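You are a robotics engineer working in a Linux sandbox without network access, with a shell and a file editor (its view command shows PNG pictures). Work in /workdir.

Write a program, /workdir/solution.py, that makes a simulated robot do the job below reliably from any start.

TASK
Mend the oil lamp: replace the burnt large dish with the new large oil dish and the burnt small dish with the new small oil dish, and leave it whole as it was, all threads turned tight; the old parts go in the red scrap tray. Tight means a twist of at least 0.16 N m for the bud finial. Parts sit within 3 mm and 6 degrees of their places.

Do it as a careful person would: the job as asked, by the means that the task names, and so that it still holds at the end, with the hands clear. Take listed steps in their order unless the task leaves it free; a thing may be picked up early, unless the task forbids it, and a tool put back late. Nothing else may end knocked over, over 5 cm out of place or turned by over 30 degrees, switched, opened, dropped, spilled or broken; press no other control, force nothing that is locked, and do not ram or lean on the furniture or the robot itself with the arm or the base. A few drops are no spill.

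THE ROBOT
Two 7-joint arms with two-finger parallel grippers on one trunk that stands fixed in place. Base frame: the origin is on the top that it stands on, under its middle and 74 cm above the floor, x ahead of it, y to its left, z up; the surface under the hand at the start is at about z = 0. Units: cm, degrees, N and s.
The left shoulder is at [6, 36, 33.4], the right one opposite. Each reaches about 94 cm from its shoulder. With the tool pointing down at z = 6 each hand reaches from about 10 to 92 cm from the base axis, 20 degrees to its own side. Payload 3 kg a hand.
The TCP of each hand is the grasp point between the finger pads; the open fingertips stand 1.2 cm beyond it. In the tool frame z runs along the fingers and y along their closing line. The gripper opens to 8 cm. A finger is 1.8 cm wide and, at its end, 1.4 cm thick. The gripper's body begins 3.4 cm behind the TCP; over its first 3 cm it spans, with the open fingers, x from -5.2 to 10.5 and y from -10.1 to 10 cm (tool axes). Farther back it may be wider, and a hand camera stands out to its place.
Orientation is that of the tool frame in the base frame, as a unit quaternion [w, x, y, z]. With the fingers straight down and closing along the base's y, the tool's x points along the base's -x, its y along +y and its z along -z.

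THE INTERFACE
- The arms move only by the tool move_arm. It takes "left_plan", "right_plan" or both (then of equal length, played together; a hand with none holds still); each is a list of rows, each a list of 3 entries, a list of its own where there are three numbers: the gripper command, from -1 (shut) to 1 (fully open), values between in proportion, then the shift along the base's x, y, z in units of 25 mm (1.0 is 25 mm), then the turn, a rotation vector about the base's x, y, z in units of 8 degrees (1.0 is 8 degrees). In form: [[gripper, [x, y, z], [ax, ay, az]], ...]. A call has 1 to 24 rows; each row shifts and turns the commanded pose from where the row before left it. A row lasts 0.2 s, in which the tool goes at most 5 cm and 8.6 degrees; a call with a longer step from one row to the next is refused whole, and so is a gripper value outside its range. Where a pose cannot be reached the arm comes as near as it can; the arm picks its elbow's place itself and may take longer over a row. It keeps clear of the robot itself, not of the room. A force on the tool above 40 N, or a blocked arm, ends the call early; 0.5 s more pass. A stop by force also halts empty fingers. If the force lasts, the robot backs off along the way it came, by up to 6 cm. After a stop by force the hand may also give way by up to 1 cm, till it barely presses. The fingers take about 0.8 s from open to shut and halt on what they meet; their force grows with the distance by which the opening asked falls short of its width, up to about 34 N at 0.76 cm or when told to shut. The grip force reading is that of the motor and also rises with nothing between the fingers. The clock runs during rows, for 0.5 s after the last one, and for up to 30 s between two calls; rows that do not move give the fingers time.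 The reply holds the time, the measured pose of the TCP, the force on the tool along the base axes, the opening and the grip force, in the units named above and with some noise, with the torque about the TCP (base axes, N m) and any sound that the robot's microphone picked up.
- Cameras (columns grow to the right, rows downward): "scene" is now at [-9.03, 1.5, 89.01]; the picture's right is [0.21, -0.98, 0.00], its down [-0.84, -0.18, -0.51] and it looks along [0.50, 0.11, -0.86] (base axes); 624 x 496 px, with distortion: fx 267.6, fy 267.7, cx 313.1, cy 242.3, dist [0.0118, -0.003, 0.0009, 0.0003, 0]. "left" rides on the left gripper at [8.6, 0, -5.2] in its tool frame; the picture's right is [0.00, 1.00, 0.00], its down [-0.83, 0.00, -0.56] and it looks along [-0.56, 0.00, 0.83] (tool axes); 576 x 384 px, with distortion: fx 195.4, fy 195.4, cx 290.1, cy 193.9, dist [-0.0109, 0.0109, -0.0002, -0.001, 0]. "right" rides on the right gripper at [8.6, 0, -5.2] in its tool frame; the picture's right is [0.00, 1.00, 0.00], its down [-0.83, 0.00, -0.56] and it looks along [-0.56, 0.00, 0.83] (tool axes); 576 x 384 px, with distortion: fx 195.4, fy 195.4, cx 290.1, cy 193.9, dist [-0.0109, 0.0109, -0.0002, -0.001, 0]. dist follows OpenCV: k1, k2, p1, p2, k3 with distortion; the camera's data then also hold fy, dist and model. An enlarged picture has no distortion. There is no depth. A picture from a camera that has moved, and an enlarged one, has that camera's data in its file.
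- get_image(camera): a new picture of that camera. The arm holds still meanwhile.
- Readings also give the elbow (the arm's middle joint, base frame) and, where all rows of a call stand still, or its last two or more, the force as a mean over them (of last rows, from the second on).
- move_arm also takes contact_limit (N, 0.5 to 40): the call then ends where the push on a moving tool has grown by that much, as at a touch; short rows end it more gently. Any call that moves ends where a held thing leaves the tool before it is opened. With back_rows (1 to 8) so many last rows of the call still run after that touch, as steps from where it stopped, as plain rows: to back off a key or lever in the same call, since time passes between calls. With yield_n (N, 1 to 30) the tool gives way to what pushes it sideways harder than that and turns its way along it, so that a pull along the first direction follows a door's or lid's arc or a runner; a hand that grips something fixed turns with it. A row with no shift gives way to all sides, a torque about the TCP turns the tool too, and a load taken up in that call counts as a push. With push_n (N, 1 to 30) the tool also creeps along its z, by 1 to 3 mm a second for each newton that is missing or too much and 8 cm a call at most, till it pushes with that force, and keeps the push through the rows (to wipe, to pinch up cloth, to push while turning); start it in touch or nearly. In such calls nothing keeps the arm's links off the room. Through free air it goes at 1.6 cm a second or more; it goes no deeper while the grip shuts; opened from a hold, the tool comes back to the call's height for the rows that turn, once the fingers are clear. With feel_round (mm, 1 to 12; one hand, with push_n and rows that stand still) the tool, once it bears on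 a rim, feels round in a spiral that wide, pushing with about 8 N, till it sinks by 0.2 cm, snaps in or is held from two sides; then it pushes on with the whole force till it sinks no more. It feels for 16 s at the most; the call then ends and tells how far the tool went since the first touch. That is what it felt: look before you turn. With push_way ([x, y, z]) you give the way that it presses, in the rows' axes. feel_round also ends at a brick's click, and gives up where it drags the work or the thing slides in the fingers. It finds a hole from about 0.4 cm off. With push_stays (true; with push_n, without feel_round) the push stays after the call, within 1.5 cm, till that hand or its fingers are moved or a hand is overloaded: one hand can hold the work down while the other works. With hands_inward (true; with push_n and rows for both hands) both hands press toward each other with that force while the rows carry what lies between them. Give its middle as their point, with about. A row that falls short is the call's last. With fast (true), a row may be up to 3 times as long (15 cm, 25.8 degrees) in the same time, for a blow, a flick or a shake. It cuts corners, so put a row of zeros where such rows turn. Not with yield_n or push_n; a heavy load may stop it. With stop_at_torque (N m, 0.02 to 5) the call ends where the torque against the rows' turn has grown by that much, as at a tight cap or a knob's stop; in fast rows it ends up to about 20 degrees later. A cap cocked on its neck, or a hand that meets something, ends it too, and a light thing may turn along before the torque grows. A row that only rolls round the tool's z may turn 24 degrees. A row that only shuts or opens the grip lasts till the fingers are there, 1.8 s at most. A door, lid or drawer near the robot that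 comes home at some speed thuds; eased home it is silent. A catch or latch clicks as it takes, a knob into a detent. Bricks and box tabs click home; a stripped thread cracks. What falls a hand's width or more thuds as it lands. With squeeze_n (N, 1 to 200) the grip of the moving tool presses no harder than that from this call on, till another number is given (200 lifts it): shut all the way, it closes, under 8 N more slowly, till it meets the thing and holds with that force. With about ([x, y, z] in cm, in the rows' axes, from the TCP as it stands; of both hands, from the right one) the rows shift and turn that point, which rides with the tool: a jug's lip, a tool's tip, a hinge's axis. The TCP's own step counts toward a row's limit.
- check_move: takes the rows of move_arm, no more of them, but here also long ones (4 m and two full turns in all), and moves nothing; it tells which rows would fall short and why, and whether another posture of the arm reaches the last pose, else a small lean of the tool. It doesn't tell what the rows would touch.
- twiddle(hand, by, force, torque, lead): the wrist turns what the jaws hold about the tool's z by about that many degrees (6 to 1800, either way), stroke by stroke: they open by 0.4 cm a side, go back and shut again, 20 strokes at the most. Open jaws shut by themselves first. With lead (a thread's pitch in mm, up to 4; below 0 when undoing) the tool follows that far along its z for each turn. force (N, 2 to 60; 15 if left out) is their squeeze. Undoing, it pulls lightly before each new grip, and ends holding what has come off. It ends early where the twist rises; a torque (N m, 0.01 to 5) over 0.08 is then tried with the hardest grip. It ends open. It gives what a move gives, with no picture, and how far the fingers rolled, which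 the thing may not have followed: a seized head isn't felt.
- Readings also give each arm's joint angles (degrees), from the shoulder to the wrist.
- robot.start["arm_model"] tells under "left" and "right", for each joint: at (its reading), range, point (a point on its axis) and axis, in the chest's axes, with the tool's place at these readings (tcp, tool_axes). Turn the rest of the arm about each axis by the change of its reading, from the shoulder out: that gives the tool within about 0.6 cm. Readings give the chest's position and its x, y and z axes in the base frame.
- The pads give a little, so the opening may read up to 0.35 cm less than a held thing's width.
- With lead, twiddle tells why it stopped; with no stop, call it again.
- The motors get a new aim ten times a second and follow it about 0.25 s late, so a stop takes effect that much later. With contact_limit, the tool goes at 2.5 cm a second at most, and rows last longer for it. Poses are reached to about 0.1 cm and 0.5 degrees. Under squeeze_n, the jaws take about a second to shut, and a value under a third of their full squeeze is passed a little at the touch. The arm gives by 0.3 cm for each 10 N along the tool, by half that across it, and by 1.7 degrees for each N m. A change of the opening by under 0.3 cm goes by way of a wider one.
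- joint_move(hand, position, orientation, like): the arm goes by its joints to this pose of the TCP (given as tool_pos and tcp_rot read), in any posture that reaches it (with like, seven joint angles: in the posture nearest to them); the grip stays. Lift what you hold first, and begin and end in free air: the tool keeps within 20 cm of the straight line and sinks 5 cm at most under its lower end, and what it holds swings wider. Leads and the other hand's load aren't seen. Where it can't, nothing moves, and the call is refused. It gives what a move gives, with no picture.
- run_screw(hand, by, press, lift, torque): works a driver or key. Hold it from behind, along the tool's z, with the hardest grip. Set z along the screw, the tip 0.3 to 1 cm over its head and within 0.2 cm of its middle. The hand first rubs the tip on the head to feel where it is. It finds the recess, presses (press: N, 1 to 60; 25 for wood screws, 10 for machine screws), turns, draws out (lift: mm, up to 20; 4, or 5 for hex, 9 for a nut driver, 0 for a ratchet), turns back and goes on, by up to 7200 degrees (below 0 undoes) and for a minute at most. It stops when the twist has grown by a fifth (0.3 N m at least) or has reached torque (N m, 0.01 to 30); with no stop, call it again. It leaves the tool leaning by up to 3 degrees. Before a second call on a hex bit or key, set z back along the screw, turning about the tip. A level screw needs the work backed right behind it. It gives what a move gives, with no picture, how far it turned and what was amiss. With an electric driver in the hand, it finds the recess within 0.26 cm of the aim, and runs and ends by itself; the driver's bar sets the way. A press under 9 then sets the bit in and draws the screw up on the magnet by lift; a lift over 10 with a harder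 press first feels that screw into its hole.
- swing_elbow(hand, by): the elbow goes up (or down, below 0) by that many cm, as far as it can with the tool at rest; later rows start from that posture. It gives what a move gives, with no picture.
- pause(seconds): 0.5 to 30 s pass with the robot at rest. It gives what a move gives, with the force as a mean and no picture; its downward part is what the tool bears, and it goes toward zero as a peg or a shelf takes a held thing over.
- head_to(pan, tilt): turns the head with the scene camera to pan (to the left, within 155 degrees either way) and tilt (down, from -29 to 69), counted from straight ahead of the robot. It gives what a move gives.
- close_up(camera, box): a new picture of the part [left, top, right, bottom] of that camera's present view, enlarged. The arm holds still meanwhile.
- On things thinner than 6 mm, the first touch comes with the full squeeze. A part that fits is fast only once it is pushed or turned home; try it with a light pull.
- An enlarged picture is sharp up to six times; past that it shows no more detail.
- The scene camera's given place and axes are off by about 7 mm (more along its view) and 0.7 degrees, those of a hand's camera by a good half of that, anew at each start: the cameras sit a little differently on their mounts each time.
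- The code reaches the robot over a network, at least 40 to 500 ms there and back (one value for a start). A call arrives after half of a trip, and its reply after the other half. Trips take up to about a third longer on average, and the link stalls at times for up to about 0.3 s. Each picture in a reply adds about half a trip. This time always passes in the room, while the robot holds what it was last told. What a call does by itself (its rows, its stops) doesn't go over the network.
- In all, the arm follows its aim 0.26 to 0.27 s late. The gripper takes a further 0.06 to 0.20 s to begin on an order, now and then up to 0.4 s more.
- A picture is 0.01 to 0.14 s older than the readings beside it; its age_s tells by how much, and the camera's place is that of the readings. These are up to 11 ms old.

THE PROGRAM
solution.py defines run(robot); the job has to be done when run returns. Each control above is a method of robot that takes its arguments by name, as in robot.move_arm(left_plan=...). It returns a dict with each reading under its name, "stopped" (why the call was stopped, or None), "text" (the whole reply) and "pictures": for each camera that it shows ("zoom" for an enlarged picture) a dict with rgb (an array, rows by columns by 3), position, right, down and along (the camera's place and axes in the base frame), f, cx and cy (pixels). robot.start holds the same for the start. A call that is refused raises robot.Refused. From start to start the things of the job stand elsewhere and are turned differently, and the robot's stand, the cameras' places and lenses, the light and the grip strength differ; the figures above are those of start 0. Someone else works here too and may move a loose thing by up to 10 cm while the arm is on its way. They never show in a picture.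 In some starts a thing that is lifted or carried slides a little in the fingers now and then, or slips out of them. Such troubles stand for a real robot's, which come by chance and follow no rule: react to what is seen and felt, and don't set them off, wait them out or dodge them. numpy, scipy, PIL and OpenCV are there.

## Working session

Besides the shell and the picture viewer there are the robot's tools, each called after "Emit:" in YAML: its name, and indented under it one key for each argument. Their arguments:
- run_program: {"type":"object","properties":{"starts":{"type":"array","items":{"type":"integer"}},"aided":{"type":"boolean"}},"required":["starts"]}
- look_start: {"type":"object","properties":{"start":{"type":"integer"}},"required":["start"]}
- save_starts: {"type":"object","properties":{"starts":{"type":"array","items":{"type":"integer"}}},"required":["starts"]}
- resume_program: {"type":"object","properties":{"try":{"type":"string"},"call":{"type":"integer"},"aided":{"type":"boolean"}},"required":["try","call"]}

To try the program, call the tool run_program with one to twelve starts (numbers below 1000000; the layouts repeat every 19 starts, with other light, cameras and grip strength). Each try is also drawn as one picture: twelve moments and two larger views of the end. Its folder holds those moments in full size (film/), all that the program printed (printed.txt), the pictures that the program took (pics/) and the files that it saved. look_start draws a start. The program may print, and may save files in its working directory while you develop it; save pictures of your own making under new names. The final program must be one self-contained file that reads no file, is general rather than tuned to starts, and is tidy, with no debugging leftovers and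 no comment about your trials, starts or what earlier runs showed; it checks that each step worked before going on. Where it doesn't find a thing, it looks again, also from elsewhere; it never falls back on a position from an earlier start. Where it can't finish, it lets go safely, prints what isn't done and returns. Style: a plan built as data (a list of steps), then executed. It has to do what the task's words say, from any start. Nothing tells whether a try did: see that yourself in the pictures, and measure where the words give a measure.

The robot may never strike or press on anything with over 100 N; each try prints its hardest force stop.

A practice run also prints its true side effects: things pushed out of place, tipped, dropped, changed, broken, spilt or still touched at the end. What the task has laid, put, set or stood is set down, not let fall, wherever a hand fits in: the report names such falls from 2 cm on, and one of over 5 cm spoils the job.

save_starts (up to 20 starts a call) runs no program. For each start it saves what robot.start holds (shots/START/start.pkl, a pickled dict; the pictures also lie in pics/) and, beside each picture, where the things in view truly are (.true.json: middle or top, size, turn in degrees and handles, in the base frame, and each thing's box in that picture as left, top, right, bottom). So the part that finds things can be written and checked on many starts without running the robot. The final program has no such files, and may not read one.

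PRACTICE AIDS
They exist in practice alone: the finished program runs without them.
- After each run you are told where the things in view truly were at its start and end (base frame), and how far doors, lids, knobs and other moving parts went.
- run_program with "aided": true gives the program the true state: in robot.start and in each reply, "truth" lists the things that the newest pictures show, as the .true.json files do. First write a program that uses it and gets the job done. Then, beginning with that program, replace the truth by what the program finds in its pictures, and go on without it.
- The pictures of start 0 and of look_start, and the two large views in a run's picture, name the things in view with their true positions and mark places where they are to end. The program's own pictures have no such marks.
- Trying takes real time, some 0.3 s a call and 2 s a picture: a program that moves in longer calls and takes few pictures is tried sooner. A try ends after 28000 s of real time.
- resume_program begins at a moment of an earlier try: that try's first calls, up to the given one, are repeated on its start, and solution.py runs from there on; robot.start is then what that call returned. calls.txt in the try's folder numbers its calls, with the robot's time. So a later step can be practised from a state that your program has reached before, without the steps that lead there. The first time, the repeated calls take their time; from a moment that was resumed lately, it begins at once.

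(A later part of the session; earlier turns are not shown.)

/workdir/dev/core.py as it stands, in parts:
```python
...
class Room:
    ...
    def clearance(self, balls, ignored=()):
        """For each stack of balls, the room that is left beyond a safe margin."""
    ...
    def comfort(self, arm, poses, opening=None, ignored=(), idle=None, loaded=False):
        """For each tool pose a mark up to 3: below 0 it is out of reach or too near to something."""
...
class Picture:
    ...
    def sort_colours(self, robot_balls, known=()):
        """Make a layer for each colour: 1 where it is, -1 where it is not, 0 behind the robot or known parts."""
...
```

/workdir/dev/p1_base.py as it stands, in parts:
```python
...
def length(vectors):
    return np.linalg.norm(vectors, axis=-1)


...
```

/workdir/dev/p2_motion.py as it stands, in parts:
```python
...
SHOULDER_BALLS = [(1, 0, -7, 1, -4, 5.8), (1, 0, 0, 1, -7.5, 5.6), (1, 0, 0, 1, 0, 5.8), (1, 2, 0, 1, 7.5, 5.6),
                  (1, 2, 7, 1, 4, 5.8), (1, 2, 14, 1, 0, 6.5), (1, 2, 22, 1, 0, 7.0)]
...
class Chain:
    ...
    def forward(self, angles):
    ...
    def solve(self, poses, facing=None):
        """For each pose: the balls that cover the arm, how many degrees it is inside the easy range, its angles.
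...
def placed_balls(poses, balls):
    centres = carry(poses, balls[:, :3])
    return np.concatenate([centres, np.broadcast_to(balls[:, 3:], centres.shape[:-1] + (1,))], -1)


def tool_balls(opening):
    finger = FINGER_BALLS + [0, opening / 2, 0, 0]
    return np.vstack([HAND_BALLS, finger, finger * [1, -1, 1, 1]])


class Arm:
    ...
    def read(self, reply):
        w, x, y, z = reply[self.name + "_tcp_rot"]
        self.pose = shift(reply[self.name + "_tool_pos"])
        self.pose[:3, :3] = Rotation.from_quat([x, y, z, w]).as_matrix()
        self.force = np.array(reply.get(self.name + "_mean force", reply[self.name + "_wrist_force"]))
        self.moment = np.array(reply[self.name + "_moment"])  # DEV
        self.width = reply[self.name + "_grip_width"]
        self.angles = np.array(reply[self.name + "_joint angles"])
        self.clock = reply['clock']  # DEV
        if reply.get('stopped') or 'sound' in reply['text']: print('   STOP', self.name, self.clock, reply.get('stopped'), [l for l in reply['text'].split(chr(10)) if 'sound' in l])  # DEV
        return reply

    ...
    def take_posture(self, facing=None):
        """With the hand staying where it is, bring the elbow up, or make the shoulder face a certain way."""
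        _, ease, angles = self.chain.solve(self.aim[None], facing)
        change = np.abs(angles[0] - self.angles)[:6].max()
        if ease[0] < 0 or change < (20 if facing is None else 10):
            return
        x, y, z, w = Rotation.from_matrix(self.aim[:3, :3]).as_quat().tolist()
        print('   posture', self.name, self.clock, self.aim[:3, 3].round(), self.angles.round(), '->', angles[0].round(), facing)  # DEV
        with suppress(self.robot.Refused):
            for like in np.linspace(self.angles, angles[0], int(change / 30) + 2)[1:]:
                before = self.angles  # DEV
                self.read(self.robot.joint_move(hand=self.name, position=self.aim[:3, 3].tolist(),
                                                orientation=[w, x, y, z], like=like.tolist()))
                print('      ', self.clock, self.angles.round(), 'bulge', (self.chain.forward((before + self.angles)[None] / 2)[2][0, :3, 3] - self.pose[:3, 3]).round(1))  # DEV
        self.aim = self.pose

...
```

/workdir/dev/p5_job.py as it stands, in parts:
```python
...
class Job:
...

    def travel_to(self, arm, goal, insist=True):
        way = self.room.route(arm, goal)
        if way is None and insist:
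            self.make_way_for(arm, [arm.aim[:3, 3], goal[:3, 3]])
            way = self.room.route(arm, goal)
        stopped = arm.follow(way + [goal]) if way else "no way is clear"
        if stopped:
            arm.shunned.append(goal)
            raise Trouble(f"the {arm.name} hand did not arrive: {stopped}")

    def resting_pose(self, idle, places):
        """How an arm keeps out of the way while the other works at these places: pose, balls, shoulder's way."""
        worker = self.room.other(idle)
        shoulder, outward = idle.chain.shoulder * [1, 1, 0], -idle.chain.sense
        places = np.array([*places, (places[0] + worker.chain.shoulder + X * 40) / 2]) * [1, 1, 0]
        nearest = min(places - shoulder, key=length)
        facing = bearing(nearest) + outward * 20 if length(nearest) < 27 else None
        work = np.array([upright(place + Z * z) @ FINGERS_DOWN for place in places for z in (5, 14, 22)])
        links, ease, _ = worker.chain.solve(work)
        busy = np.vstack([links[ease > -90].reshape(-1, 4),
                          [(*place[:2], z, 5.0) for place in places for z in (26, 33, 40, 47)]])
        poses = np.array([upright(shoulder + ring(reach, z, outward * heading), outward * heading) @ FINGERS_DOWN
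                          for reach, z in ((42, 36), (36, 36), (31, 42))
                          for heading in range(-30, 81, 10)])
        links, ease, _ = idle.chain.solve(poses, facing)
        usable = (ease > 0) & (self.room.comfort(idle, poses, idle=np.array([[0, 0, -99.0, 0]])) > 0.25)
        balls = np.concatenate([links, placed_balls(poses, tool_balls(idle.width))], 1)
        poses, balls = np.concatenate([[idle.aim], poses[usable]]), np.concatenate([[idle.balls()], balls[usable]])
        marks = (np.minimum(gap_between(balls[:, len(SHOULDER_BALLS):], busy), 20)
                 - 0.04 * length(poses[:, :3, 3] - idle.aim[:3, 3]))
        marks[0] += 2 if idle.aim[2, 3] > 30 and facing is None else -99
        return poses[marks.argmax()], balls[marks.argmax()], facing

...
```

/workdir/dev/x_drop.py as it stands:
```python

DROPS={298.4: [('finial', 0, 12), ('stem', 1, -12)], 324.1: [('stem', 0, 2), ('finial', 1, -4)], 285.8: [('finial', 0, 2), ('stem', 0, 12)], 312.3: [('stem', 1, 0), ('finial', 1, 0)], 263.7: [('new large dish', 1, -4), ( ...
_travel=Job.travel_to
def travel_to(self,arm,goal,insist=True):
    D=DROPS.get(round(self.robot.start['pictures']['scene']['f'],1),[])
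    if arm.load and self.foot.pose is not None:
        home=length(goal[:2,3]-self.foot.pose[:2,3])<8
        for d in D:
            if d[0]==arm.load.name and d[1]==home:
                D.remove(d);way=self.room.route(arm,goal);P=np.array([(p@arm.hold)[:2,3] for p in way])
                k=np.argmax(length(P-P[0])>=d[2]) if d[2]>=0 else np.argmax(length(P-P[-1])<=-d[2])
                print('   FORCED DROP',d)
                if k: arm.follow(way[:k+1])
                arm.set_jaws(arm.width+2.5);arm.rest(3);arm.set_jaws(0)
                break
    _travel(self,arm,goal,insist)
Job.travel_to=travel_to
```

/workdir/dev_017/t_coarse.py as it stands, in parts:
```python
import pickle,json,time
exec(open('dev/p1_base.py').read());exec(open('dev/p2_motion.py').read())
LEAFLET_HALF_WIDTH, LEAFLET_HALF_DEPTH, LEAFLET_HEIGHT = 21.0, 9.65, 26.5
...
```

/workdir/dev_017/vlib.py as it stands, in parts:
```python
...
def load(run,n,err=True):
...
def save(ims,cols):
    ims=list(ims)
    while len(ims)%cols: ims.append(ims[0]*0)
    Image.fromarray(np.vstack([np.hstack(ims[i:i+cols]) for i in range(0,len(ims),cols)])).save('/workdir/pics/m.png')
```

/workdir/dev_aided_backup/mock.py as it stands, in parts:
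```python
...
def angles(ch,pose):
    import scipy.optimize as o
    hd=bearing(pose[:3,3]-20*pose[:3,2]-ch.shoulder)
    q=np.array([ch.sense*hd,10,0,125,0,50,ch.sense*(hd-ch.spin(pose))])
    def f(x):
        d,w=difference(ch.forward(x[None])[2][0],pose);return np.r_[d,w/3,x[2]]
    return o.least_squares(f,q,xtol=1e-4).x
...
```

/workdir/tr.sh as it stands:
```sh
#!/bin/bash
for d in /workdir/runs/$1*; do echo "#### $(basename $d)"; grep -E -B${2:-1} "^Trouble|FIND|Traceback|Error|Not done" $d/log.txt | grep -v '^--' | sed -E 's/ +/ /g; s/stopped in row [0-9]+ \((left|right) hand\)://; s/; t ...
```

```bash
cd /workdir && python3 - <<'E'
p='dev/p2_motion.py';s=open(p).read()
s=s.replace("""        self.clock = reply['clock']  # DEV
""","""        self.clock = reply['clock']  # DEV
        log_angles(self, reply)  # DEV
""")
s=s.replace("change < (20 if facing is None else 10)","change < 12")
open(p,'w').write(s)
p='dev/p5_job.py';s=open(p).read()
s=s.replace("""    def travel_to(self, arm, goal, insist=True):
        way =""","""    def travel_to(self, arm, goal, insist=True):
        arm.take_posture()
        way =""")
s=s.replace("""        usable = (ease > 0) & (self.room.comfort(idle, poses, idle=np.array([[0, 0, -99.0, 0]])) > 0.25)
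""","""        room = np.minimum(self.room.clearance(links[:, len(SHOULDER_BALLS):]),
                          self.room.comfort(idle, poses, idle=np.array([[0, 0, -99.0, 0]])))
        usable = (ease > 0) & (room > 0.25)
""")
open(p,'w').write(s)
p='dev/x_dev.py';s=open(p).read()
s+='''def log_angles(A,reply):
    import sys,os
    if os.environ.get('MOCK'): return
    n=A.chain.solve(A.pose[None])[2];P=A.chain.forward(np.vstack([n,A.angles]))[0][:,3]
    f=sys._getframe(2);names=[]
    while f and len(names)<3: names.append(f.f_code.co_name);f=f.f_back
    with open('angles.txt','a') as o: print(A.clock,A.name,A.pose[:3,3].round(),A.angles.round().astype(int),'dq',int(np.abs(n[0]-A.angles)[:6].max()),'de',round(length(P[0]-P[1]),1),*names[1:],file=o)
'''
open(p,'w').write(s)
E
cat mk.sh; grep -n "joint_move" -A8 dev/mock.py; ./build.sh x_drop.py
```

```text
#!/bin/bash
cd /workdir; export OMP_NUM_THREADS=1 OPENBLAS_NUM_THREADS=1
python3 dev/mock.py 0 1 2 3 4 5 6 7 8 9 > /tmp/a.txt 2>&1 & python3 dev/mock.py 10 11 12 13 14 15 16 17 18 > /tmp/b.txt 2>&1; wait; cat /tmp/a.txt /tmp/b.txt | cut -c1-400
```

Emit:
run_program:
  starts: [1,10,13,22,29,14]
  aided: true

```text
start 1: the program ran to its end; ended at 705 s after 401 calls; force stops 0; side effects: none; picture: runs/029_start1/film.png
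truly, at the start (base frame, cm): oil lamp foot middle [37.8, -13.3, 5.7], turned -52.0 degrees; large oil dish middle [22.0, 3.3, 1.0], turned 88.0 degrees; lamp stem middle [37.8, -13.3, 7.5], turned -52.0 degrees; small oil dish middle [7.0, 20.0, 1.0], turned 108.0 degrees; bud finial middle [37.8, -13.3, 13.5], turned -52.0 degrees; burnt large dish middle [37.6, -13.5, 5.4], turned -52.0 degrees; burnt small dish middle [37.6, -13.4, 11.3], turned -52.0 degrees; scrap top [56.6, -36.8, 0.4], turned -45.0 degrees; leaflet middle [63.0, -0.1, 13.3], turned -42.0 degrees; red scrap tray middle [56.6, -36.8, 1.1], turned -45.0 degrees
truly, at the end (base frame, cm): oil lamp foot middle [37.8, -13.2, 5.7], turned -51.0 degrees; large oil dish middle [38.1, -13.2, 5.4], turned 92.0 degrees; lamp stem middle [37.8, -13.2, 7.5], turned 99.0 degrees; small oil dish middle [37.9, -13.2, 11.3], turned 92.0 degrees; bud finial middle [37.8, -13.2, 13.5], turned 71.0 degrees; burnt large dish middle [60.4, -32.4, 1.4], turned -144.0 degrees; burnt small dish middle [48.3, -38.9, 1.4], turned -8.0 degrees; scrap top [56.6, -36.8, 0.4], turned -45.0 degrees
2 troubles / The lamp is mended.

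start 10: the program ran to its end; ended at 855 s after 400 calls; force stops 0; side effects: none; picture: runs/029_start10/film.png
truly, at the start (base frame, cm): oil lamp foot middle [19.3, -10.0, 5.7], turned -85.0 degrees; large oil dish middle [18.4, 11.6, 1.0], turned -69.0 degrees; small oil dish middle [29.6, 35.1, 1.0], turned -119.0 degrees; bud finial middle [19.3, -10.0, 13.5], turned -85.0 degrees; burnt large dish middle [19.0, -10.0, 5.4], turned -85.0 degrees; burnt small dish middle [19.0, -10.0, 11.3], turned -85.0 degrees; scrap top [34.0, -36.0, 0.4], turned -90.0 degrees; leaflet middle [61.6, 0.6, 13.3], turned -73.0 degrees; red scrap tray middle [34.0, -36.0, 1.1], turned -90.0 degrees
truly, at the end (base frame, cm): oil lamp foot middle [19.3, -10.0, 5.7], turned -85.0 degrees; large oil dish middle [19.2, -10.4, 5.4], turned -13.0 degrees; lamp stem middle [19.3, -10.1, 7.5], turned -146.0 degrees; small oil dish middle [19.2, -10.3, 11.3], turned -13.0 degrees; bud finial middle [19.3, -10.0, 13.5], turned 117.0 degrees; burnt large dish middle [39.5, -35.9, 1.4], turned 144.0 degrees; burnt small dish middle [26.4, -40.5, 1.4], turned -39.0 degrees; scrap top [34.0, -36.0, 0.4], turned -90.0 degrees; red scrap tray middle [34.0, -36.0, 1.1], turned -90.0 degrees
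2 troubles / The lamp is mended.

start 13: the program ran to its end; ended at 727 s after 406 calls; force stops 0; side effects: none; picture: runs/029_start13/film.png
truly, at the start (base frame, cm): oil lamp foot middle [39.7, -9.9, 5.7], turned -14.0 degrees; large oil dish middle [20.0, -15.8, 1.0], turned -46.0 degrees; lamp stem middle [39.7, -9.9, 7.5], turned -14.0 degrees; small oil dish middle [16.7, 12.2, 1.0], turned -98.0 degrees; bud finial middle [39.7, -9.9, 13.5], turned -14.0 degrees; burnt large dish middle [39.6, -10.2, 5.4], turned -14.0 degrees; burnt small dish middle [39.7, -10.1, 11.3], turned -14.0 degrees; scrap top [56.6, -36.8, 0.4], turned -45.0 degrees; leaflet middle [55.9, 4.9, 13.3], turned -46.0 degrees; red scrap tray middle [56.6, -36.8, 1.1], turned -45.0 degrees
truly, at the end (base frame, cm): oil lamp foot middle [39.8, -9.9, 5.7], turned -14.0 degrees; large oil dish middle [39.5, -9.9, 5.4], turned -86.0 degrees; lamp stem middle [39.8, -10.0, 7.5], turned 18.0 degrees; small oil dish middle [39.6, -10.0, 11.3], turned -85.0 degrees; bud finial middle [39.8, -9.9, 13.5], turned 99.0 degrees; burnt large dish middle [60.0, -32.7, 1.4], turned -72.0 degrees; burnt small dish middle [48.4, -39.1, 1.4], turned 2.0 degrees; scrap top [56.6, -36.8, 0.4], turned -45.0 degrees; leaflet middle [55.9, 4.9, 13.3], turned -46.0 degrees
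4 troubles / The lamp is mended.

start 22: the program ran to its end; ended at 506 s after 298 calls; force stops 0; side effects: none; picture: runs/029_start22/film.png
truly, at the start (base frame, cm): oil lamp foot middle [39.5, -23.8, 5.7], turned -65.0 degrees; large oil dish middle [20.5, -11.4, 1.0], turned 178.0 degrees; lamp stem middle [39.5, -23.8, 7.5], turned -65.0 degrees; small oil dish middle [49.4, 8.7, 1.0], turned -157.0 degrees; bud finial middle [39.5, -23.8, 13.5], turned -65.0 degrees; burnt large dish middle [39.2, -23.9, 5.4], turned -65.0 degrees; burnt small dish middle [39.3, -23.9, 11.3], turned -65.0 degrees; scrap top [39.0, -51.0, 0.4], turned -90.0 degrees; red scrap tray middle [39.0, -51.0, 1.1], turned -90.0 degrees; leaflet middle [70.9, -27.1, 13.3], turned -91.0 degrees
truly, at the end (base frame, cm): oil lamp foot middle [39.5, -23.8, 5.7], turned -65.0 degrees; large oil dish middle [39.6, -23.6, 5.4], turned 151.0 degrees; lamp stem middle [39.5, -23.8, 7.5], turned -82.0 degrees; small oil dish middle [39.5, -23.7, 11.3], turned 151.0 degrees; bud finial middle [39.5, -23.8, 13.5], turned -75.0 degrees; burnt large dish middle [44.3, -50.8, 1.4], turned -144.0 degrees; burnt small dish middle [31.3, -54.8, 1.4], turned -84.0 degrees; scrap top [39.0, -51.0, 0.4], turned -90.0 degrees; red scrap tray middle [39.0, -51.0, 1.1], turned -90.0 degrees
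0 troubles / The lamp is mended.

start 29: the program ran to its end; ended at 533 s after 313 calls; force stops 0; side effects: none; picture: runs/029_start29/film.png
truly, at the start (base frame, cm): oil lamp foot middle [19.3, -10.0, 5.7], turned -85.0 degrees; large oil dish middle [18.4, 11.6, 1.0], turned -69.0 degrees; small oil dish middle [29.6, 35.1, 1.0], turned -119.0 degrees; bud finial middle [19.3, -10.0, 13.5], turned -85.0 degrees; burnt large dish middle [19.0, -10.0, 5.4], turned -85.0 degrees; burnt small dish middle [19.0, -10.0, 11.3], turned -85.0 degrees; scrap top [34.0, -36.0, 0.4], turned -90.0 degrees; leaflet middle [61.6, 0.6, 13.3], turned -73.0 degrees; red scrap tray middle [34.0, -36.0, 1.1], turned -90.0 degrees
truly, at the end (base frame, cm): oil lamp foot middle [19.3, -10.0, 5.7], turned -85.0 degrees; large oil dish middle [18.9, -10.0, 5.4], turned -84.0 degrees; small oil dish middle [19.1, -9.8, 11.3], turned -157.0 degrees; bud finial middle [19.3, -10.0, 13.5], turned -122.0 degrees; burnt large dish middle [39.5, -38.4, 1.4], turned 141.0 degrees; burnt small dish middle [26.5, -40.5, 1.4], turned -39.0 degrees; scrap top [34.0, -36.0, 0.4], turned -90.0 degrees; red scrap tray middle [34.0, -36.0, 1.1], turned -90.0 degrees
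0 troubles / The lamp is mended.

start 14: the program ran to its end; ended at 657 s after 359 calls; force stops 0; side effects: none; picture: runs/029_start14/film.png
truly, at the start (base frame, cm): oil lamp foot middle [39.9, -32.4, 5.7], turned -81.0 degrees; large oil dish middle [24.6, -14.8, 1.0], turned 174.0 degrees; lamp stem middle [39.9, -32.4, 7.5], turned -81.0 degrees; small oil dish middle [17.2, 6.6, 1.0], turned 40.0 degrees; bud finial middle [39.9, -32.4, 13.5], turned -81.0 degrees; burnt large dish middle [39.6, -32.4, 5.4], turned -81.0 degrees; burnt small dish middle [39.7, -32.4, 11.3], turned -81.0 degrees; scrap top [34.0, -56.0, 0.4], turned -90.0 degrees; leaflet middle [58.6, -31.5, 13.3], turned -89.0 degrees; red scrap tray middle [34.0, -56.0, 1.1], turned -90.0 degrees
truly, at the end (base frame, cm): oil lamp foot middle [39.9, -32.4, 5.7], turned -81.0 degrees; large oil dish middle [39.8, -32.2, 5.4], turned -154.0 degrees; lamp stem middle [39.9, -32.5, 7.5], turned -87.0 degrees; small oil dish middle [40.1, -32.4, 11.3], turned 134.0 degrees; bud finial middle [39.9, -32.4, 13.5], turned -168.0 degrees; burnt large dish middle [53.0, -58.2, 1.0], turned -100.0 degrees; burnt small dish middle [39.7, -59.5, 1.4], turned -159.0 degrees; scrap top [34.0, -56.0, 0.4], turned -90.0 degrees; red scrap tray middle [34.0, -56.0, 1.1], turned -90.0 degrees
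1 troubles / The lamp is mended.
```

```bash
cd /workdir; ./tr.sh 029; grep -n -A22 "== put the burnt large" runs/029_start14/log.txt | grep -v "STOP\|bulge" | cut -c1-150; grep "inspect\|tray " runs/029_start14/log.txt | cut -c1-150; for d in runs/029*; do echo $d $(grep -c posture $d/log.txt) $(awk '{for(i=1;i<=NF;i++) if($i=="de") print $(i+1)}' $d/angles.txt | sort -n | tail -1); grep bulge $d/log.txt | sed 's/.*bulge//' | tr -d '[]' | awk '{m=sqrt($1*$1+$2*$2+$3*$3); if(m>1.2) printf "%s; ", $0}'; echo; done
```

```text
#### 029_start1
 FORCED DROP ('finial', 0, 12)
Trouble: the finial slipped out of the left hand
 172.9 [ 57. 10. 4. 120. -1. 50. -119.] bulge [ 0.1 0. -0. ]
 FIND v9 finial n 582 sup 0.86 [ 34.66 -24.84 2.87] err [-0.04 0.06 -0.03] lean 0.1/0
 FORCED DROP ('stem', 1, -12)
Trouble: the stem slipped out of the left hand
 375.8 [ 58. 22. 2. 101. -1. 57. -59.] bulge [0.1 0.1 0. ]
 FIND v35 stem n 1209 sup 0.90 [ 29.33 -13.85 2.78] err [-0.07 0.05 -0.02] lean 179.9/0
#### 029_start10
 FORCED DROP ('burnt small dish', 0, 3)
Trouble: the burnt small dish slipped out of the left hand
 241.4 [ 58. -2. 13. 142. 1. 40. -80.] bulge [-0.1 -0. 0.1]
 FIND v13 burnt small dish n 596 sup 0.86 [ 20.52 -19.9 0.95] err [ 0. -0.05 -0.05] lean 0.9/0
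 FORCED DROP ('burnt large dish', 0, 6)
Trouble: the burnt large dish slipped out of the left hand
 444.9 [ 51. 2. 19. 133. -1. 45. 71.] bulge [-0. -0. 0.]
 FIND v32 burnt large dish n 667 sup 0.85 [22.02 -0.91 1.76] err [-0.02 0.01 -0.04] lean 9.4/10
#### 029_start13
 FORCED DROP ('stem', 1, 0)
Trouble: the stem slipped out of the left hand
 387.8 [ 74. 44. 3. 65. -2. 71. -134.] bulge [-0.1 0. -0.3]
 FIND v34 stem n 803 sup 0.84 [ 30.05 -26.9 2.8 ] err [ 0.05 -0. -0. ] lean 179.8/0
 FORCED DROP ('finial', 1, 0)
Trouble: the finial slipped out of the left hand
 520.6 [ 56. 30. 0. 101. -0. 50. -4.] bulge [-0.1 -0.1 -0.4]
Trouble: the left hand did not arrive: out of reach
 STOP left 528.2  the arm was blocked (forearm on something outside)
Trouble: the left hand did not arrive:  the arm was blocked (forearm on something outside)
 560.4 [ 67. 38. -2. 77. 1. 65. -175.] bulge [-0.1 0.1 -0.6]
 FIND v54 finial n 578 sup 0.82 [ 35.93 -30.06 2.89] err [ 0.03 -0.06 -0.01] lean 0.1/0
#### 029_start14
 STOP left 398.7  the held thing left the tool
Trouble: the new small dish slipped out of the left hand
 424.5 [ 74. 7. 1. 128. 0. 45. 75.] bulge [ 0. -0.1 -0.1]
 FIND v43 new small dish n 578 sup 0.84 [18.38 5.31 0.81] err [-0.08 -0.06 -0.19] lean 0.5/0 BIG
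#### 029_start22
#### 029_start29
71:== put the burnt large dish in the tray 252.4 224.0
72-burnt large dish right tray None 1.31
73-   v20 burnt large dish lamp sup 0.88 0.80 err [-0.05 -0.12  0.  ] lean 0.0/0
74-   at grip F [ 0.4  0.  -0.4] w 1.31 
75-   v21 burnt large dish hand sup 0.86 0.86 err [-0.04 -0.08 -0.04] lean 0.8/1
76-   tray -0.03264462809917357 [13.71 -1.05] -11 -> 0.22 [ 0.   -0.04] -1
77-   v23 burnt large dish hand sup 0.84 0.84 err [-0.09 -0.11  0.05] lean 0.5/1
79-   lower -0.01 F [0.4 0.2 0. ] w 0.36 d): the force on the tool change
80-   v24 burnt large dish tray sup 0.54 0.54 err [-0.1  -0.57  0.4 ] lean 0.0/0 BIG
81-   v25 burnt large dish tray sup 0.64 0.64 err [-0.01 -0.53  0.4 ] lean 0.0/0 BIG
82-   v26 burnt large dish tray sup 0.60 0.60 err [-0.1  -0.58  0.4 ] lean 0.0/0 BIG
83-== fit the new large dish 256.4 285.1
84-new large dish left lamp None 1.86
85-   v27 new large dish table sup 0.83 0.83 err [ 0.03  0.   -0.  ] lean 0.0/0
86-new large dish left lamp None 1.86
87-   posture left 294.5 [ 30. -13.   7.] [ 44.  28.  16. 124.  27.  35. -31.] -> [ 60.  28.   0. 122.  38.  39. -38.] None
89-   v28 new large dish table sup 0.76 0.76 err [ 0.04 -0.   -0.  ] lean 0.0/0
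90-   at grip F [0.3 0.2 0.2] w 1.25 
91-   v29 new large dish hand sup 0.82 0.82 err [ 0.01 -0.07 -0.01] lean 0.9/1
92-   v30 foot lamp sup 0.83 0.83 err [ 0.09 -0.08  0.  ] lean 0.0/0
93-   v31 new large dish hand sup 0.84 0.84 err [0.   0.04 0.12] lean 0.2/0
== find the lamp, the new dishes and the tray 1.0 2.2
   spot tray 0.82 [ 34.4 -54.8] 88
== put the burnt small dish in the tray 172.4 14.1
burnt small dish right tray None 2.4
   tray 0.24037190082644627 [0.39 0.17] -2 -> 0.42 [13.71 -1.05] -11
   v15 burnt small dish tray sup 0.88 0.88 err [ 0.   -0.16  0.  ] lean 0.0/0
== put the burnt large dish in the tray 252.4 224.0
burnt large dish right tray None 1.31
   tray -0.03264462809917357 [13.71 -1.05] -11 -> 0.22 [ 0.   -0.04] -1
   v24 burnt large dish tray sup 0.54 0.54 err [-0.1  -0.57  0.4 ] lean 0.0/0 BIG
   v25 burnt large dish tray sup 0.64 0.64 err [-0.01 -0.53  0.4 ] lean 0.0/0 BIG
   v26 burnt large dish tray sup 0.60 0.60 err [-0.1  -0.58  0.4 ] lean 0.0/0 BIG
== check the tray and draw the hands back 640.6 460.4
   inspect burnt large dish -1.0
   inspect burnt small dish 0.0
runs/029_start1 33 22.1

runs/029_start10 29 25.7

runs/029_start13 30 27.3
  -5.    2.2 -13.8; 
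runs/029_start14 22 8.7

runs/029_start22 15 12.1

runs/029_start29 15 25.9
```

View /workdir/runs/029_start14/film.png

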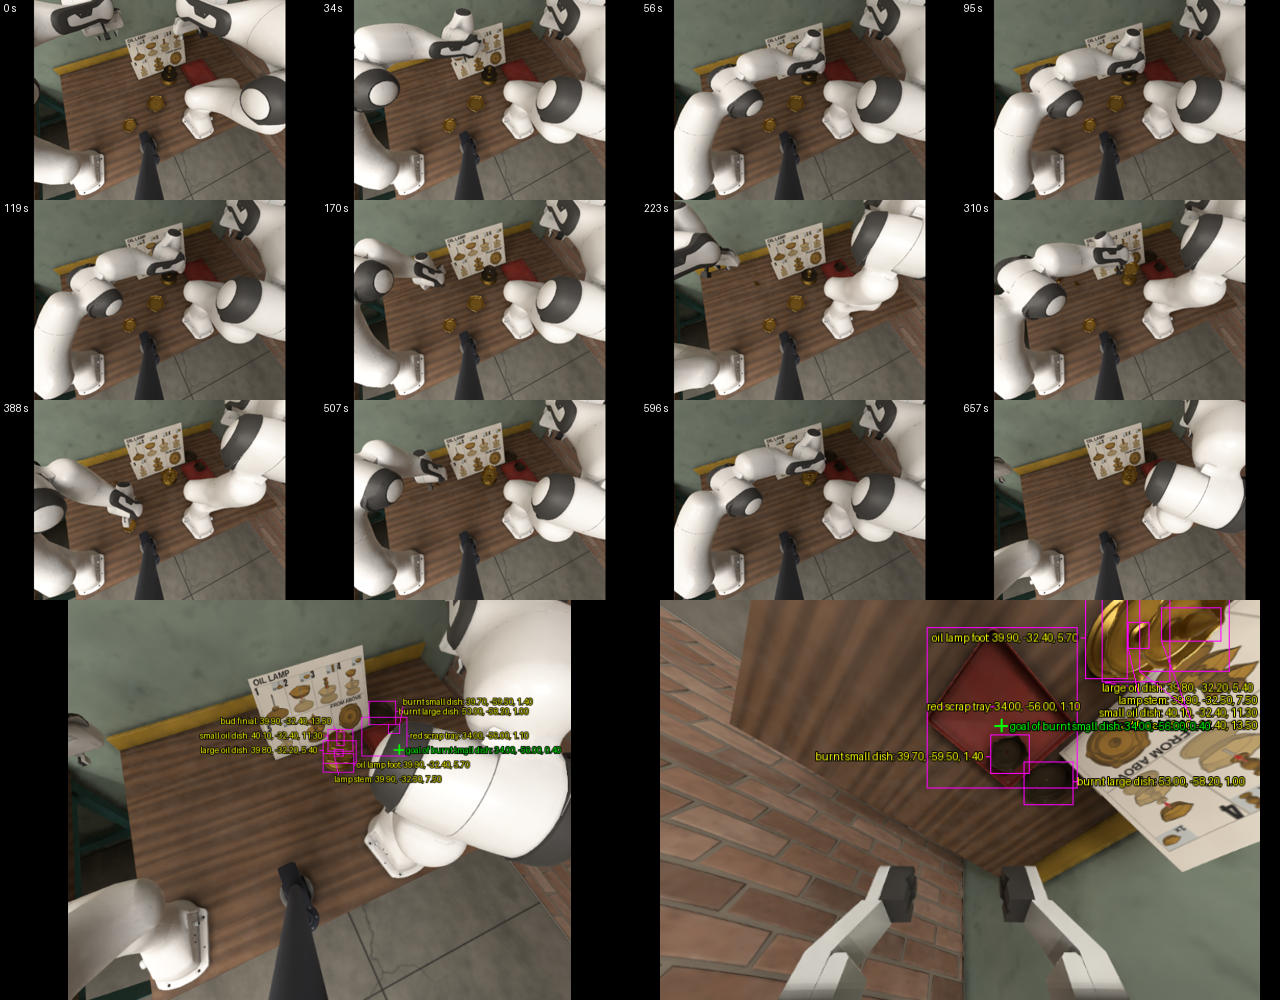

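```bash
cd /workdir && cat dev/p3_coarse.py; cat dev/vlib.py; cat dev/p4_eye.py; grep -h "^   tray" runs/01[789]*/log.txt runs/02[2-9]*/log.txt | awk '{printf "%.2f>%s ", $2, $(NF-3)}' | head -c 100; echo; grep "^   tray" runs/018*/log.txt runs/02[2-9]*/log.txt | sed -E 's/runs.//; s/.log.txt: +tray//; s/(0\.[0-9]{2})[0-9]+/\1/' | tr -s ' '
```

```text
# ---------------------------------------------------------------- pictures

def camera_pose(data):
    pose = shift(data["position"])
    axes = np.array([data["right"], data["down"], data["along"]]).T
    pose[:3, :3] = Rotation.from_matrix(axes).as_matrix()
    return pose


def grid(*axes):
    return np.stack(np.meshgrid(*axes, indexing="ij"), -1).reshape(-1, len(axes)).astype(float)


def span(half, step):
    return np.arange(-round(half / step), round(half / step) + 1) * step


class Picture:
    """A picture with the lens and the pose of its camera."""

    def __init__(self, data):
        self.rgb = np.asarray(data["rgb"], np.float32)
        self.pose = camera_pose(data)
        self.focal = np.array([data["f"], data.get("fy", data["f"])])
        self.centre = np.array([data["cx"], data["cy"]])
        self.distortion = data.get("dist")
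        self.size = np.array(self.rgb.shape[1::-1])
        self.colours = {}

    def project(self, points, camera=None):
        camera = self.pose if camera is None else camera
        local = (points - camera[:3, 3]) @ camera[:3, :3]
        flat = np.clip(local[..., :2] / np.maximum(local[..., 2:], 1e-3), -4, 4)
        if self.distortion is not None:
            square = (flat ** 2).sum(-1, keepdims=True)
            flat = flat * np.clip(1 + square * (self.distortion[0] + square * self.distortion[1]), 0.8, 1.3)
        return flat * self.focal + self.centre

    def shows(self, pixels, border=0):
        return np.all((pixels >= border) & (pixels <= self.size - 1 - border), -1)

    def sample(self, layer, pixels):
        index = np.clip(np.rint(pixels).astype(int), 0, self.size - 1)
        return layer[index[..., 1], index[..., 0]] * self.shows(pixels)

    def covered_by(self, hulls):
        layer = np.zeros(self.size[::-1], np.uint8)
        for points in hulls:
            if ((points - self.pose[:3, 3]) @ self.pose[:3, 2]).min() > 0:
                cv2.fillConvexPoly(layer, cv2.convexHull(self.project(points).astype(np.int32)), 1)
        return layer > 0

    def sort_colours(self, robot_balls, known=()):
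        """Make a layer for each colour: 1 where it is, -1 where it is not, 0 behind the robot or known parts."""
        logs = np.log(cv2.GaussianBlur(self.rgb, (0, 0), 0.7) + 6)
        red, green, blue = np.moveaxis(logs, -1, 0)
        brown = (np.abs(red - green - 0.33) < 0.17) & (np.abs(green - blue - 0.32) < 0.2)
        table = self.project(grid(np.arange(0, 56, 0.5), np.arange(-70, 60, 0.5), [0]))
        columns, rows = np.rint(table[self.sample(brown, table)]).astype(int).T
        wood = np.median(logs[rows, columns], 0) if len(rows) > 50 else np.nan
        red, green, blue = np.moveaxis(logs - wood, -1, 0)
        yellowness, redness = green - blue, red - green
        pale = (redness < -0.13) & (yellowness < 0.1)
        paper = ndimage.binary_opening((green > 0.5) & (yellowness < 0.05) & (redness > -0.255))
        brass = yellowness > 0.33
        glare = (self.rgb[..., :2].min(-1) > 235) & ndimage.binary_fill_holes(
            ndimage.binary_closing(brass, iterations=2))
        around = unit(grid(*[[-1, -0.4, 0.4, 1]] * 3))
        robot = self.covered_by([centre + radius * around for *centre, radius in robot_balls])
        seen = ~(robot & pale & ~glare) & ~self.covered_by([hull for part in known for hull in part.hulls(0.4)])
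        layers = {"brass": brass | glare,
                  "red": (redness > 0) & (redness - yellowness > 0.25),
                  "dark": (green < -0.3) & (redness < 0.35) & (yellowness > -0.12),
                  "paper": ndimage.grey_closing(paper & seen, self.size[0] // 22),
                  "wood": (np.abs(redness) < 0.13) & (np.abs(yellowness) < 0.2) & (green > -0.55)}
        layers["lamp"] = layers["brass"] | layers["dark"]
        self.colours = {name: (2.0 * layer - 1) * seen for name, layer in layers.items()}
        return self

    def colour_at(self, name, points):
        return self.sample(self.colours[name], self.project(points))


# ---------------------------------------------------------------- finding things by colour

# A pattern is a list of (points, colour, weight); a weight below 0 asks that this colour is not seen.

def inner_points(half, height):
    return grid(span(1, 0.2), span(1, 0.2), [height]) * [*half, 1]


def frame_points(half, height):
    return np.vstack([grid(span(0.8, 0.4), [-1, 1], [height]), grid([-1, 1], span(0.8, 0.4), [height])]) * [*half, 1]


def part_pattern(part):
    radius = part.shape.rim
    inside = np.vstack([ring(radius - 0.9, 1.6, ROUND), ring(radius / 2, 1.0, ROUND[::2])])
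    return [(inside, part.colour, 0.55), (ring(max(radius, 3) + 1.4, 1.4, ROUND), part.colour, -0.3),
            (ring(radius + 2.5, 0.0, ROUND), "paper", -0.15)]


def leaflet_pattern():
    frame = frame_points(LEAFLET_HALF + 1.0, 0)
    frame = frame[(frame[:, 0] > -1) | (np.abs(frame[:, 1]) < LEAFLET_HALF[1])]     # lower down the back leaf shows
    return [(carry(LEAFLET_FACE, inner_points(LEAFLET_HALF - 0.8, 0)), "paper", 0.55),
            (carry(LEAFLET_FACE, frame), "paper", -0.35), (grid([LEAFLET_FRONT - 1.5], span(18, 6), [0]), "wood", 0.1)]


def tray_pattern():
    return [(inner_points(TRAY_HALF - 0.4, 2.0), "red", 0.85), (frame_points(TRAY_HALF + 0.6, 2.0), "red", -0.15)]


def lamp_pattern():
    dishes = np.vstack([ring(5.0, 6.2, ROUND), ring(3.3, 12.0, ROUND)])
    return [(dishes, "dark", 0.4), (ring(5.3, 0.5, ROUND), "lamp", 0.25),
            (ring(0.4, 14.0, ROUND[::3]), "brass", 0.15), (ring(9.0, 4.0, ROUND), "lamp", -0.2)]


def match(picture, pattern, places):
    """How well a pattern fits at each of the places (x, y, yaw), from -1 to 1."""
    scores = np.zeros(len(places))
    for yaw in np.unique(places[:, 2]):
        chosen = places[:, 2] == yaw
        origins = places[chosen] * [1, 1, 0]
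        for points, colour, weight in pattern:
            seen = picture.colour_at(colour, origins[:, None] + carry(turn(Z, yaw), points))
            scores[chosen] += weight * (seen if weight > 0 else np.where(seen > 0, 1, -1)).mean(1)
    return scores


def spot_pattern(picture, pattern, yaws=(0,), allowed=None):
    """The best fit of a pattern anywhere on the table, as (score, pose)."""
    step = 1.0 if len(yaws) == 1 else 2.0
    places = grid(np.arange(-10, 85, step), np.arange(-90, 80, step), yaws)
    if allowed is not None:
        places = places[allowed(places * [1, 1, 0])]
    places = places[match(picture, pattern, places).argmax()] + grid(
        span(3, 0.4), span(3, 0.4), [0] if len(yaws) == 1 else span(8, 1))
    scores = match(picture, pattern, places)
    x, y, yaw = places[scores >= scores.max() - 0.02].mean(0)
    return scores.max(), upright([x, y, 0], yaw)


def spot_wall(picture):
    """The back wall, by the yellow strip along its foot: (the way to it, its distance), or None."""
    points = grid(np.arange(0, 120, 0.5), np.arange(-120, 120, 0.5), [0])
    points = points[picture.colour_at("brass", points) > 0]
    away = unit(points - picture.pose[:3, 3] * [1, 1, 0])
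    points = points[(picture.colour_at("wood", points - 3 * away) > 0) & (picture.colour_at("wood", points + 17 * away) <= 0)]
    most, found = 80, None
    for way in ring(1.0, 0.0, span(75, 0.5)):
        counts = np.convolve(np.histogram(points @ way, np.arange(35, 130, 0.5))[0], [0.5, 1, 1, 1, 0.5], "valid")
        if counts.max() > most:
            most, found = counts.max(), (way, 35 + counts.argmax() / 2)
    return found


def wall_end(picture, way, distance):
    """How far to the right the strip along the back wall is seen to go."""
    along = np.arange(0, 140.0)
    points = np.outer(along, np.cross(way, Z)) + 2.5 * Z
    seen = np.any([picture.colour_at("brass", points + (distance + depth) * way) > 0 for depth in (-2, 0, 2)], 0)
    return along[ndimage.binary_opening(seen, np.ones(4))].max(initial=0)
import pickle,glob,sys,time,re,os
from PIL import Image
for f in 'p1_base p1b_shapes p2_motion p2b_room p3_coarse p3b_edges p4_eye x_common'.split(): exec(compile(open(f'/workdir/dev/{f}.py').read(),f,'exec'))
def load(run,n,err=True):
    d=pickle.load(open(f'/workdir/runs/{run}/v{int(n):03d}.pkl','rb'))
    tool=d['tool'] if 'tool' in d else camera_pose(d['pic'])@inverse(d['given'])
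    v=View(d['pic'],tool,d['width']);v.d=d;v.truth=d['truth']
    if err and 'error' in d: v.pose=v.pose@d['error']
    P={p.name:p for p in lamp_parts()};parts=[]
    f=f'/workdir/runs/{run}/f{int(n):03d}.pkl'
    for name,place,pose in (pickle.load(open(f,'rb')) if os.path.exists(f) else d['parts']):
        p=P[name];p.place=place;p.pose=pose;parts.append(p)
    return v,parts
def overlay(v,parts,s=1.6,scene=None):
    im=cv2.resize(v.rgb.astype(np.uint8),None,fx=s,fy=s,interpolation=cv2.INTER_CUBIC)
    for p in parts:
        for x,y in (v.project(v.outline(p,scene or parts)[0])+.5)*s-.5: cv2.circle(im,(int(x*16),int(y*16)),14,(0,255,255),-1,cv2.LINE_AA,4)
    return im
def save(ims,cols):
    ims=list(ims)
    while len(ims)%cols: ims.append(ims[0]*0)
    Image.fromarray(np.vstack([np.hstack(ims[i:i+cols]) for i in range(0,len(ims),cols)])).save('/workdir/pics/m.png')


BORNE_OUT = 0.55


class Eye:
    """The camera on one hand."""

    def __init__(self, robot, arm):
        self.robot, self.arm = robot, arm
        self.lens = Picture(robot.start["pictures"][arm.name])
        self.mount = inverse(arm.pose) @ self.lens.pose
        self.error = np.eye(4)
        self.calibrated = False

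    def view(self, reply, name):
        view = View(reply["pictures"][name], self.arm.pose, self.arm.width)
        view.pose = view.pose @ self.error
        dump(self, reply, name, view)  # DEV
        return view

    def wide(self):
        return self.view(self.robot.get_image(camera=self.arm.name), self.arm.name)

    def close(self, points):
        """An enlarged view that just holds the points."""
        size = self.lens.size
        pixels = self.lens.project(points, self.arm.pose @ self.mount @ self.error).clip(0, size)
        low, high = pixels.min(0), pixels.max(0)
        half = np.clip(((high - low) / size).max() * 1.05, 1 / 6, 1) * size / 2
        middle = np.clip((low + high) / 2, half, size - half)
        box = np.rint([*(middle - half), *(middle + half)]).astype(int).tolist()
        return self.view(self.robot.close_up(camera=self.arm.name, box=box), "zoom")

    def align(self):
        """Learn from the finger pads where the camera really sits; return whether they were made out."""
        view = self.wide()
        pads = locate_pads(view)
        seen = support([view], [pads], None) > BORNE_OUT
        if seen:
            self.error = self.error @ inverse(view.pose) @ view.tool @ inverse(pads.pose) @ view.pose
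        print('   pads', self.arm.name, self.error[:3, 3], round(support([view], [pads], None), 2))  # DEV
        return seen

    def measure_standing(self, parts, scene):
        """Measure a stack of upright parts, looking farther round if need be; return the view, or None."""
        poses = [part.pose for part in parts]
        for reaches in ([1.2 if parts[0].measured else 3.2], [12.0, 1.2]):
            for within in reaches:
                view = self.close(np.vstack([hull for part in parts for hull in part.hulls(0.8 * within)]))
                locate_standing([view], parts, scene, within)
                report(view, parts, scene)  # DEV
            if support([view], parts, scene) > BORNE_OUT:
                for part in parts:
                    part.measured = True
                return view
            for part, pose in zip(parts, poses):
                part.pose, part.measured = pose, False
        return None

    def measure_loose(self, part, scene):
        view = self.close(np.vstack(part.hulls(1.0)))
        fit([view], [part], scene, [Freedom([part], (0.1, 0.1, 0.02, 1, 1, 2), shift(part.middle()))])
        report(view, [part], scene)  # DEV
        return view if support([view], [part], scene) > BORNE_OUT else None

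    def measure_load(self, finely=False):
        """See how the load sits in the hand; finely, with a closer look at the end that goes over the rod."""
        arm, part = self.arm, self.arm.load
        for swing in (12, 90):
            part.pose = arm.pose @ arm.hold
            view = self.close(np.vstack(part.hulls(0.6 + swing / 30)))
            locate_held(view, part, swing)
            report(view, [part], [part])  # DEV
            if support([view], [part], [part]) > BORNE_OUT:
                break
        else:
            raise Trouble(f"cannot make out how the {part.name} sits in the {arm.name} hand")
        if finely:
            views = [view, self.close(carry(part.pose, ring(2.0, 0.5, ROUND)))]
            fit(views, [part], [part], [slack_in_hand(part, arm.pose)], (0.1, 0.06, 0.06))
            report(views[1], [part], [part])  # DEV
        arm.hold = inverse(arm.pose) @ part.pose
0.00>[ 0.00>0.49 0.00>0.6 0.00>0.33 0.00>0.54 0.00>0.36 0.00>0.35 0.00>0.56 0.00>[ 0.00>[-1.27 0.00>
018_start20 0.70 [-0.66 0.42] -1 -> 0.82 [-0.14 -0. ] 0
018_start20 0.55 [-0.14 -0. ] 0 -> 0.57 [0.12 0. ] 0
018_start21 0.65 [-0.79 0.99] -2 -> 0.73 [-0.17 -0.03] -1
018_start21 0.56 [-0.17 -0.03] -1 -> 0.56 [0.03 0. ] 0
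018_start25 0.74 [-0.25 0.4 ] 0 -> 0.78 [-0.2 0.1] -1
018_start25 0.47 [-0.25 0.4 ] 0 -> 0.49 [0.07 0.07] 0
018_start26 0.52 [-0.37 0.72] 0 -> 0.71 [-0.07 -0.33] 0
018_start26 0.39 [-0.07 -0.33] 0 -> 0.4 [ 0.46 -0.18] 0
018_start27 0.77 [ 0.39 -0.09] 0 -> 0.78 [0.23 0.13] 0
018_start27 0.42 [ 0.39 -0.09] 0 -> 0.43 [0.36 0.08] -1
018_start30 0.70 [-0.17 0.24] 0 -> 0.73 [-0.2 -0.2] 2
018_start30 0.41 [-0.17 0.24] 0 -> 0.4 [0.04 0.04] -2
018_start32 0.72 [-0.99 1.05] -1 -> 0.81 [-0.15 0.08] 0
018_start32 0.54 [-0.15 0.08] 0 -> 0.56 [ 0.04 -0.05] 0
018_start33 0.64 [0.52 0.9 ] -1 -> 0.75 [-0.09 -0.27] 1
018_start33 0.51 [-0.09 -0.27] 1 -> 0.53 [ 0.3 -0.1] -1
018_start34 0.71 [ 0.48 -0.25] 0 -> 0.8 [ 0. -0.06] 0
018_start34 0.47 [ 0. -0.06] 0 -> 0.48 [0.1 0. ] 0
018_start37 0.77 [0.2 0. ] 0 -> 0.78 [ 0.04 -0.2 ] 1
018_start37 0.50 [0.2 0. ] 0 -> 0.52 [ 0. -0.07] 0
022_start1 0.80 [-0.33 0.59] 1 -> 0.87 [-0.07 0.04] 0
022_start1 0.61 [-0.07 0.04] 0 -> 0.62 [ 0.07 -0. ] 1
022_start10 0.62 [-0.72 0.56] -2 -> 0.92 [ 0. -0.08] 0
022_start10 0.55 [ 0. -0.08] 0 -> 0.56 [ 0. -0.1] 0
022_start13 0.77 [-0.94 1.09] 0 -> 0.85 [0.11 0.11] 0
022_start13 0.59 [0.11 0.11] 0 -> 0.6 [-1.4 -2. ] 0
022_start2 0.84 [0.2 0.07] 1 -> 0.86 [-0.05 -0.15] 0
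022_start2 0.59 [0.2 0.07] 1 -> 0.61 [-0.49 -0.29] -1
022_start7 0.69 [-0.54 0.28] -2 -> 0.81 [-0.15 -0.15] 0
022_start7 0.43 [-0.15 -0.15] 0 -> 0.45 [ 0.17 -0.22] 1
029_start1 0.78 [-0.61 0.76] 1 -> 0.86 [-0.04 0.16] 0
029_start1 0.62 [-0.04 0.16] 0 -> 0.63 [0.2 0. ] 0
029_start10 0.78 [-0.44 0.43] 2 -> 0.91 [-0.11 -0.11] 0
029_start10 0.58 [-0.11 -0.11] 0 -> 0.6 [ 0.12 -0.16] 0
029_start13 0.86 [-0.17 0.28] 0 -> 0.87 [0.1 0.07] 0
029_start13 0.60 [-0.17 0.28] 0 -> 0.62 [ 0.08 -0.06] 0
029_start14 0.24 [0.39 0.17] -2 -> 0.42 [13.71 -1.05] -11
029_start14 -0.03 [13.71 -1.05] -11 -> 0.22 [ 0. -0.04] -1
029_start22 0.68 [0.89 0.01] -1 -> 0.84 [0.2 0.07] -4
029_start22 0.50 [0.2 0.07] -4 -> 0.58 [-0. -0.04] 0
029_start29 0.59 [-1.17 0.69] -1 -> 0.89 [-0.13 -0.07] 0
029_start29 0.64 [-0.13 -0.07] 0 -> 0.67 [0. 0.] -2
```

```bash
cd /workdir && cat > /tmp/t.py <<'E'
exec(open('/workdir/dev/vlib.py').read())
ims=[]
for n in (13,22):
    v,_=load('029_start14',n)
    v.sort_colours(placed_balls(v.tool,tool_balls(v.opening))+[0,0,0,2.5])
    im=v.rgb.astype(np.uint8);m=im.copy()//3
    m[v.colours['wood']>0]=(0,120,0);m[v.colours['red']>0]=(255,0,0)
    ims+=[im,m]
save(ims,2)
E
python3 /tmp/t.py
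```

```text
(no output)
```

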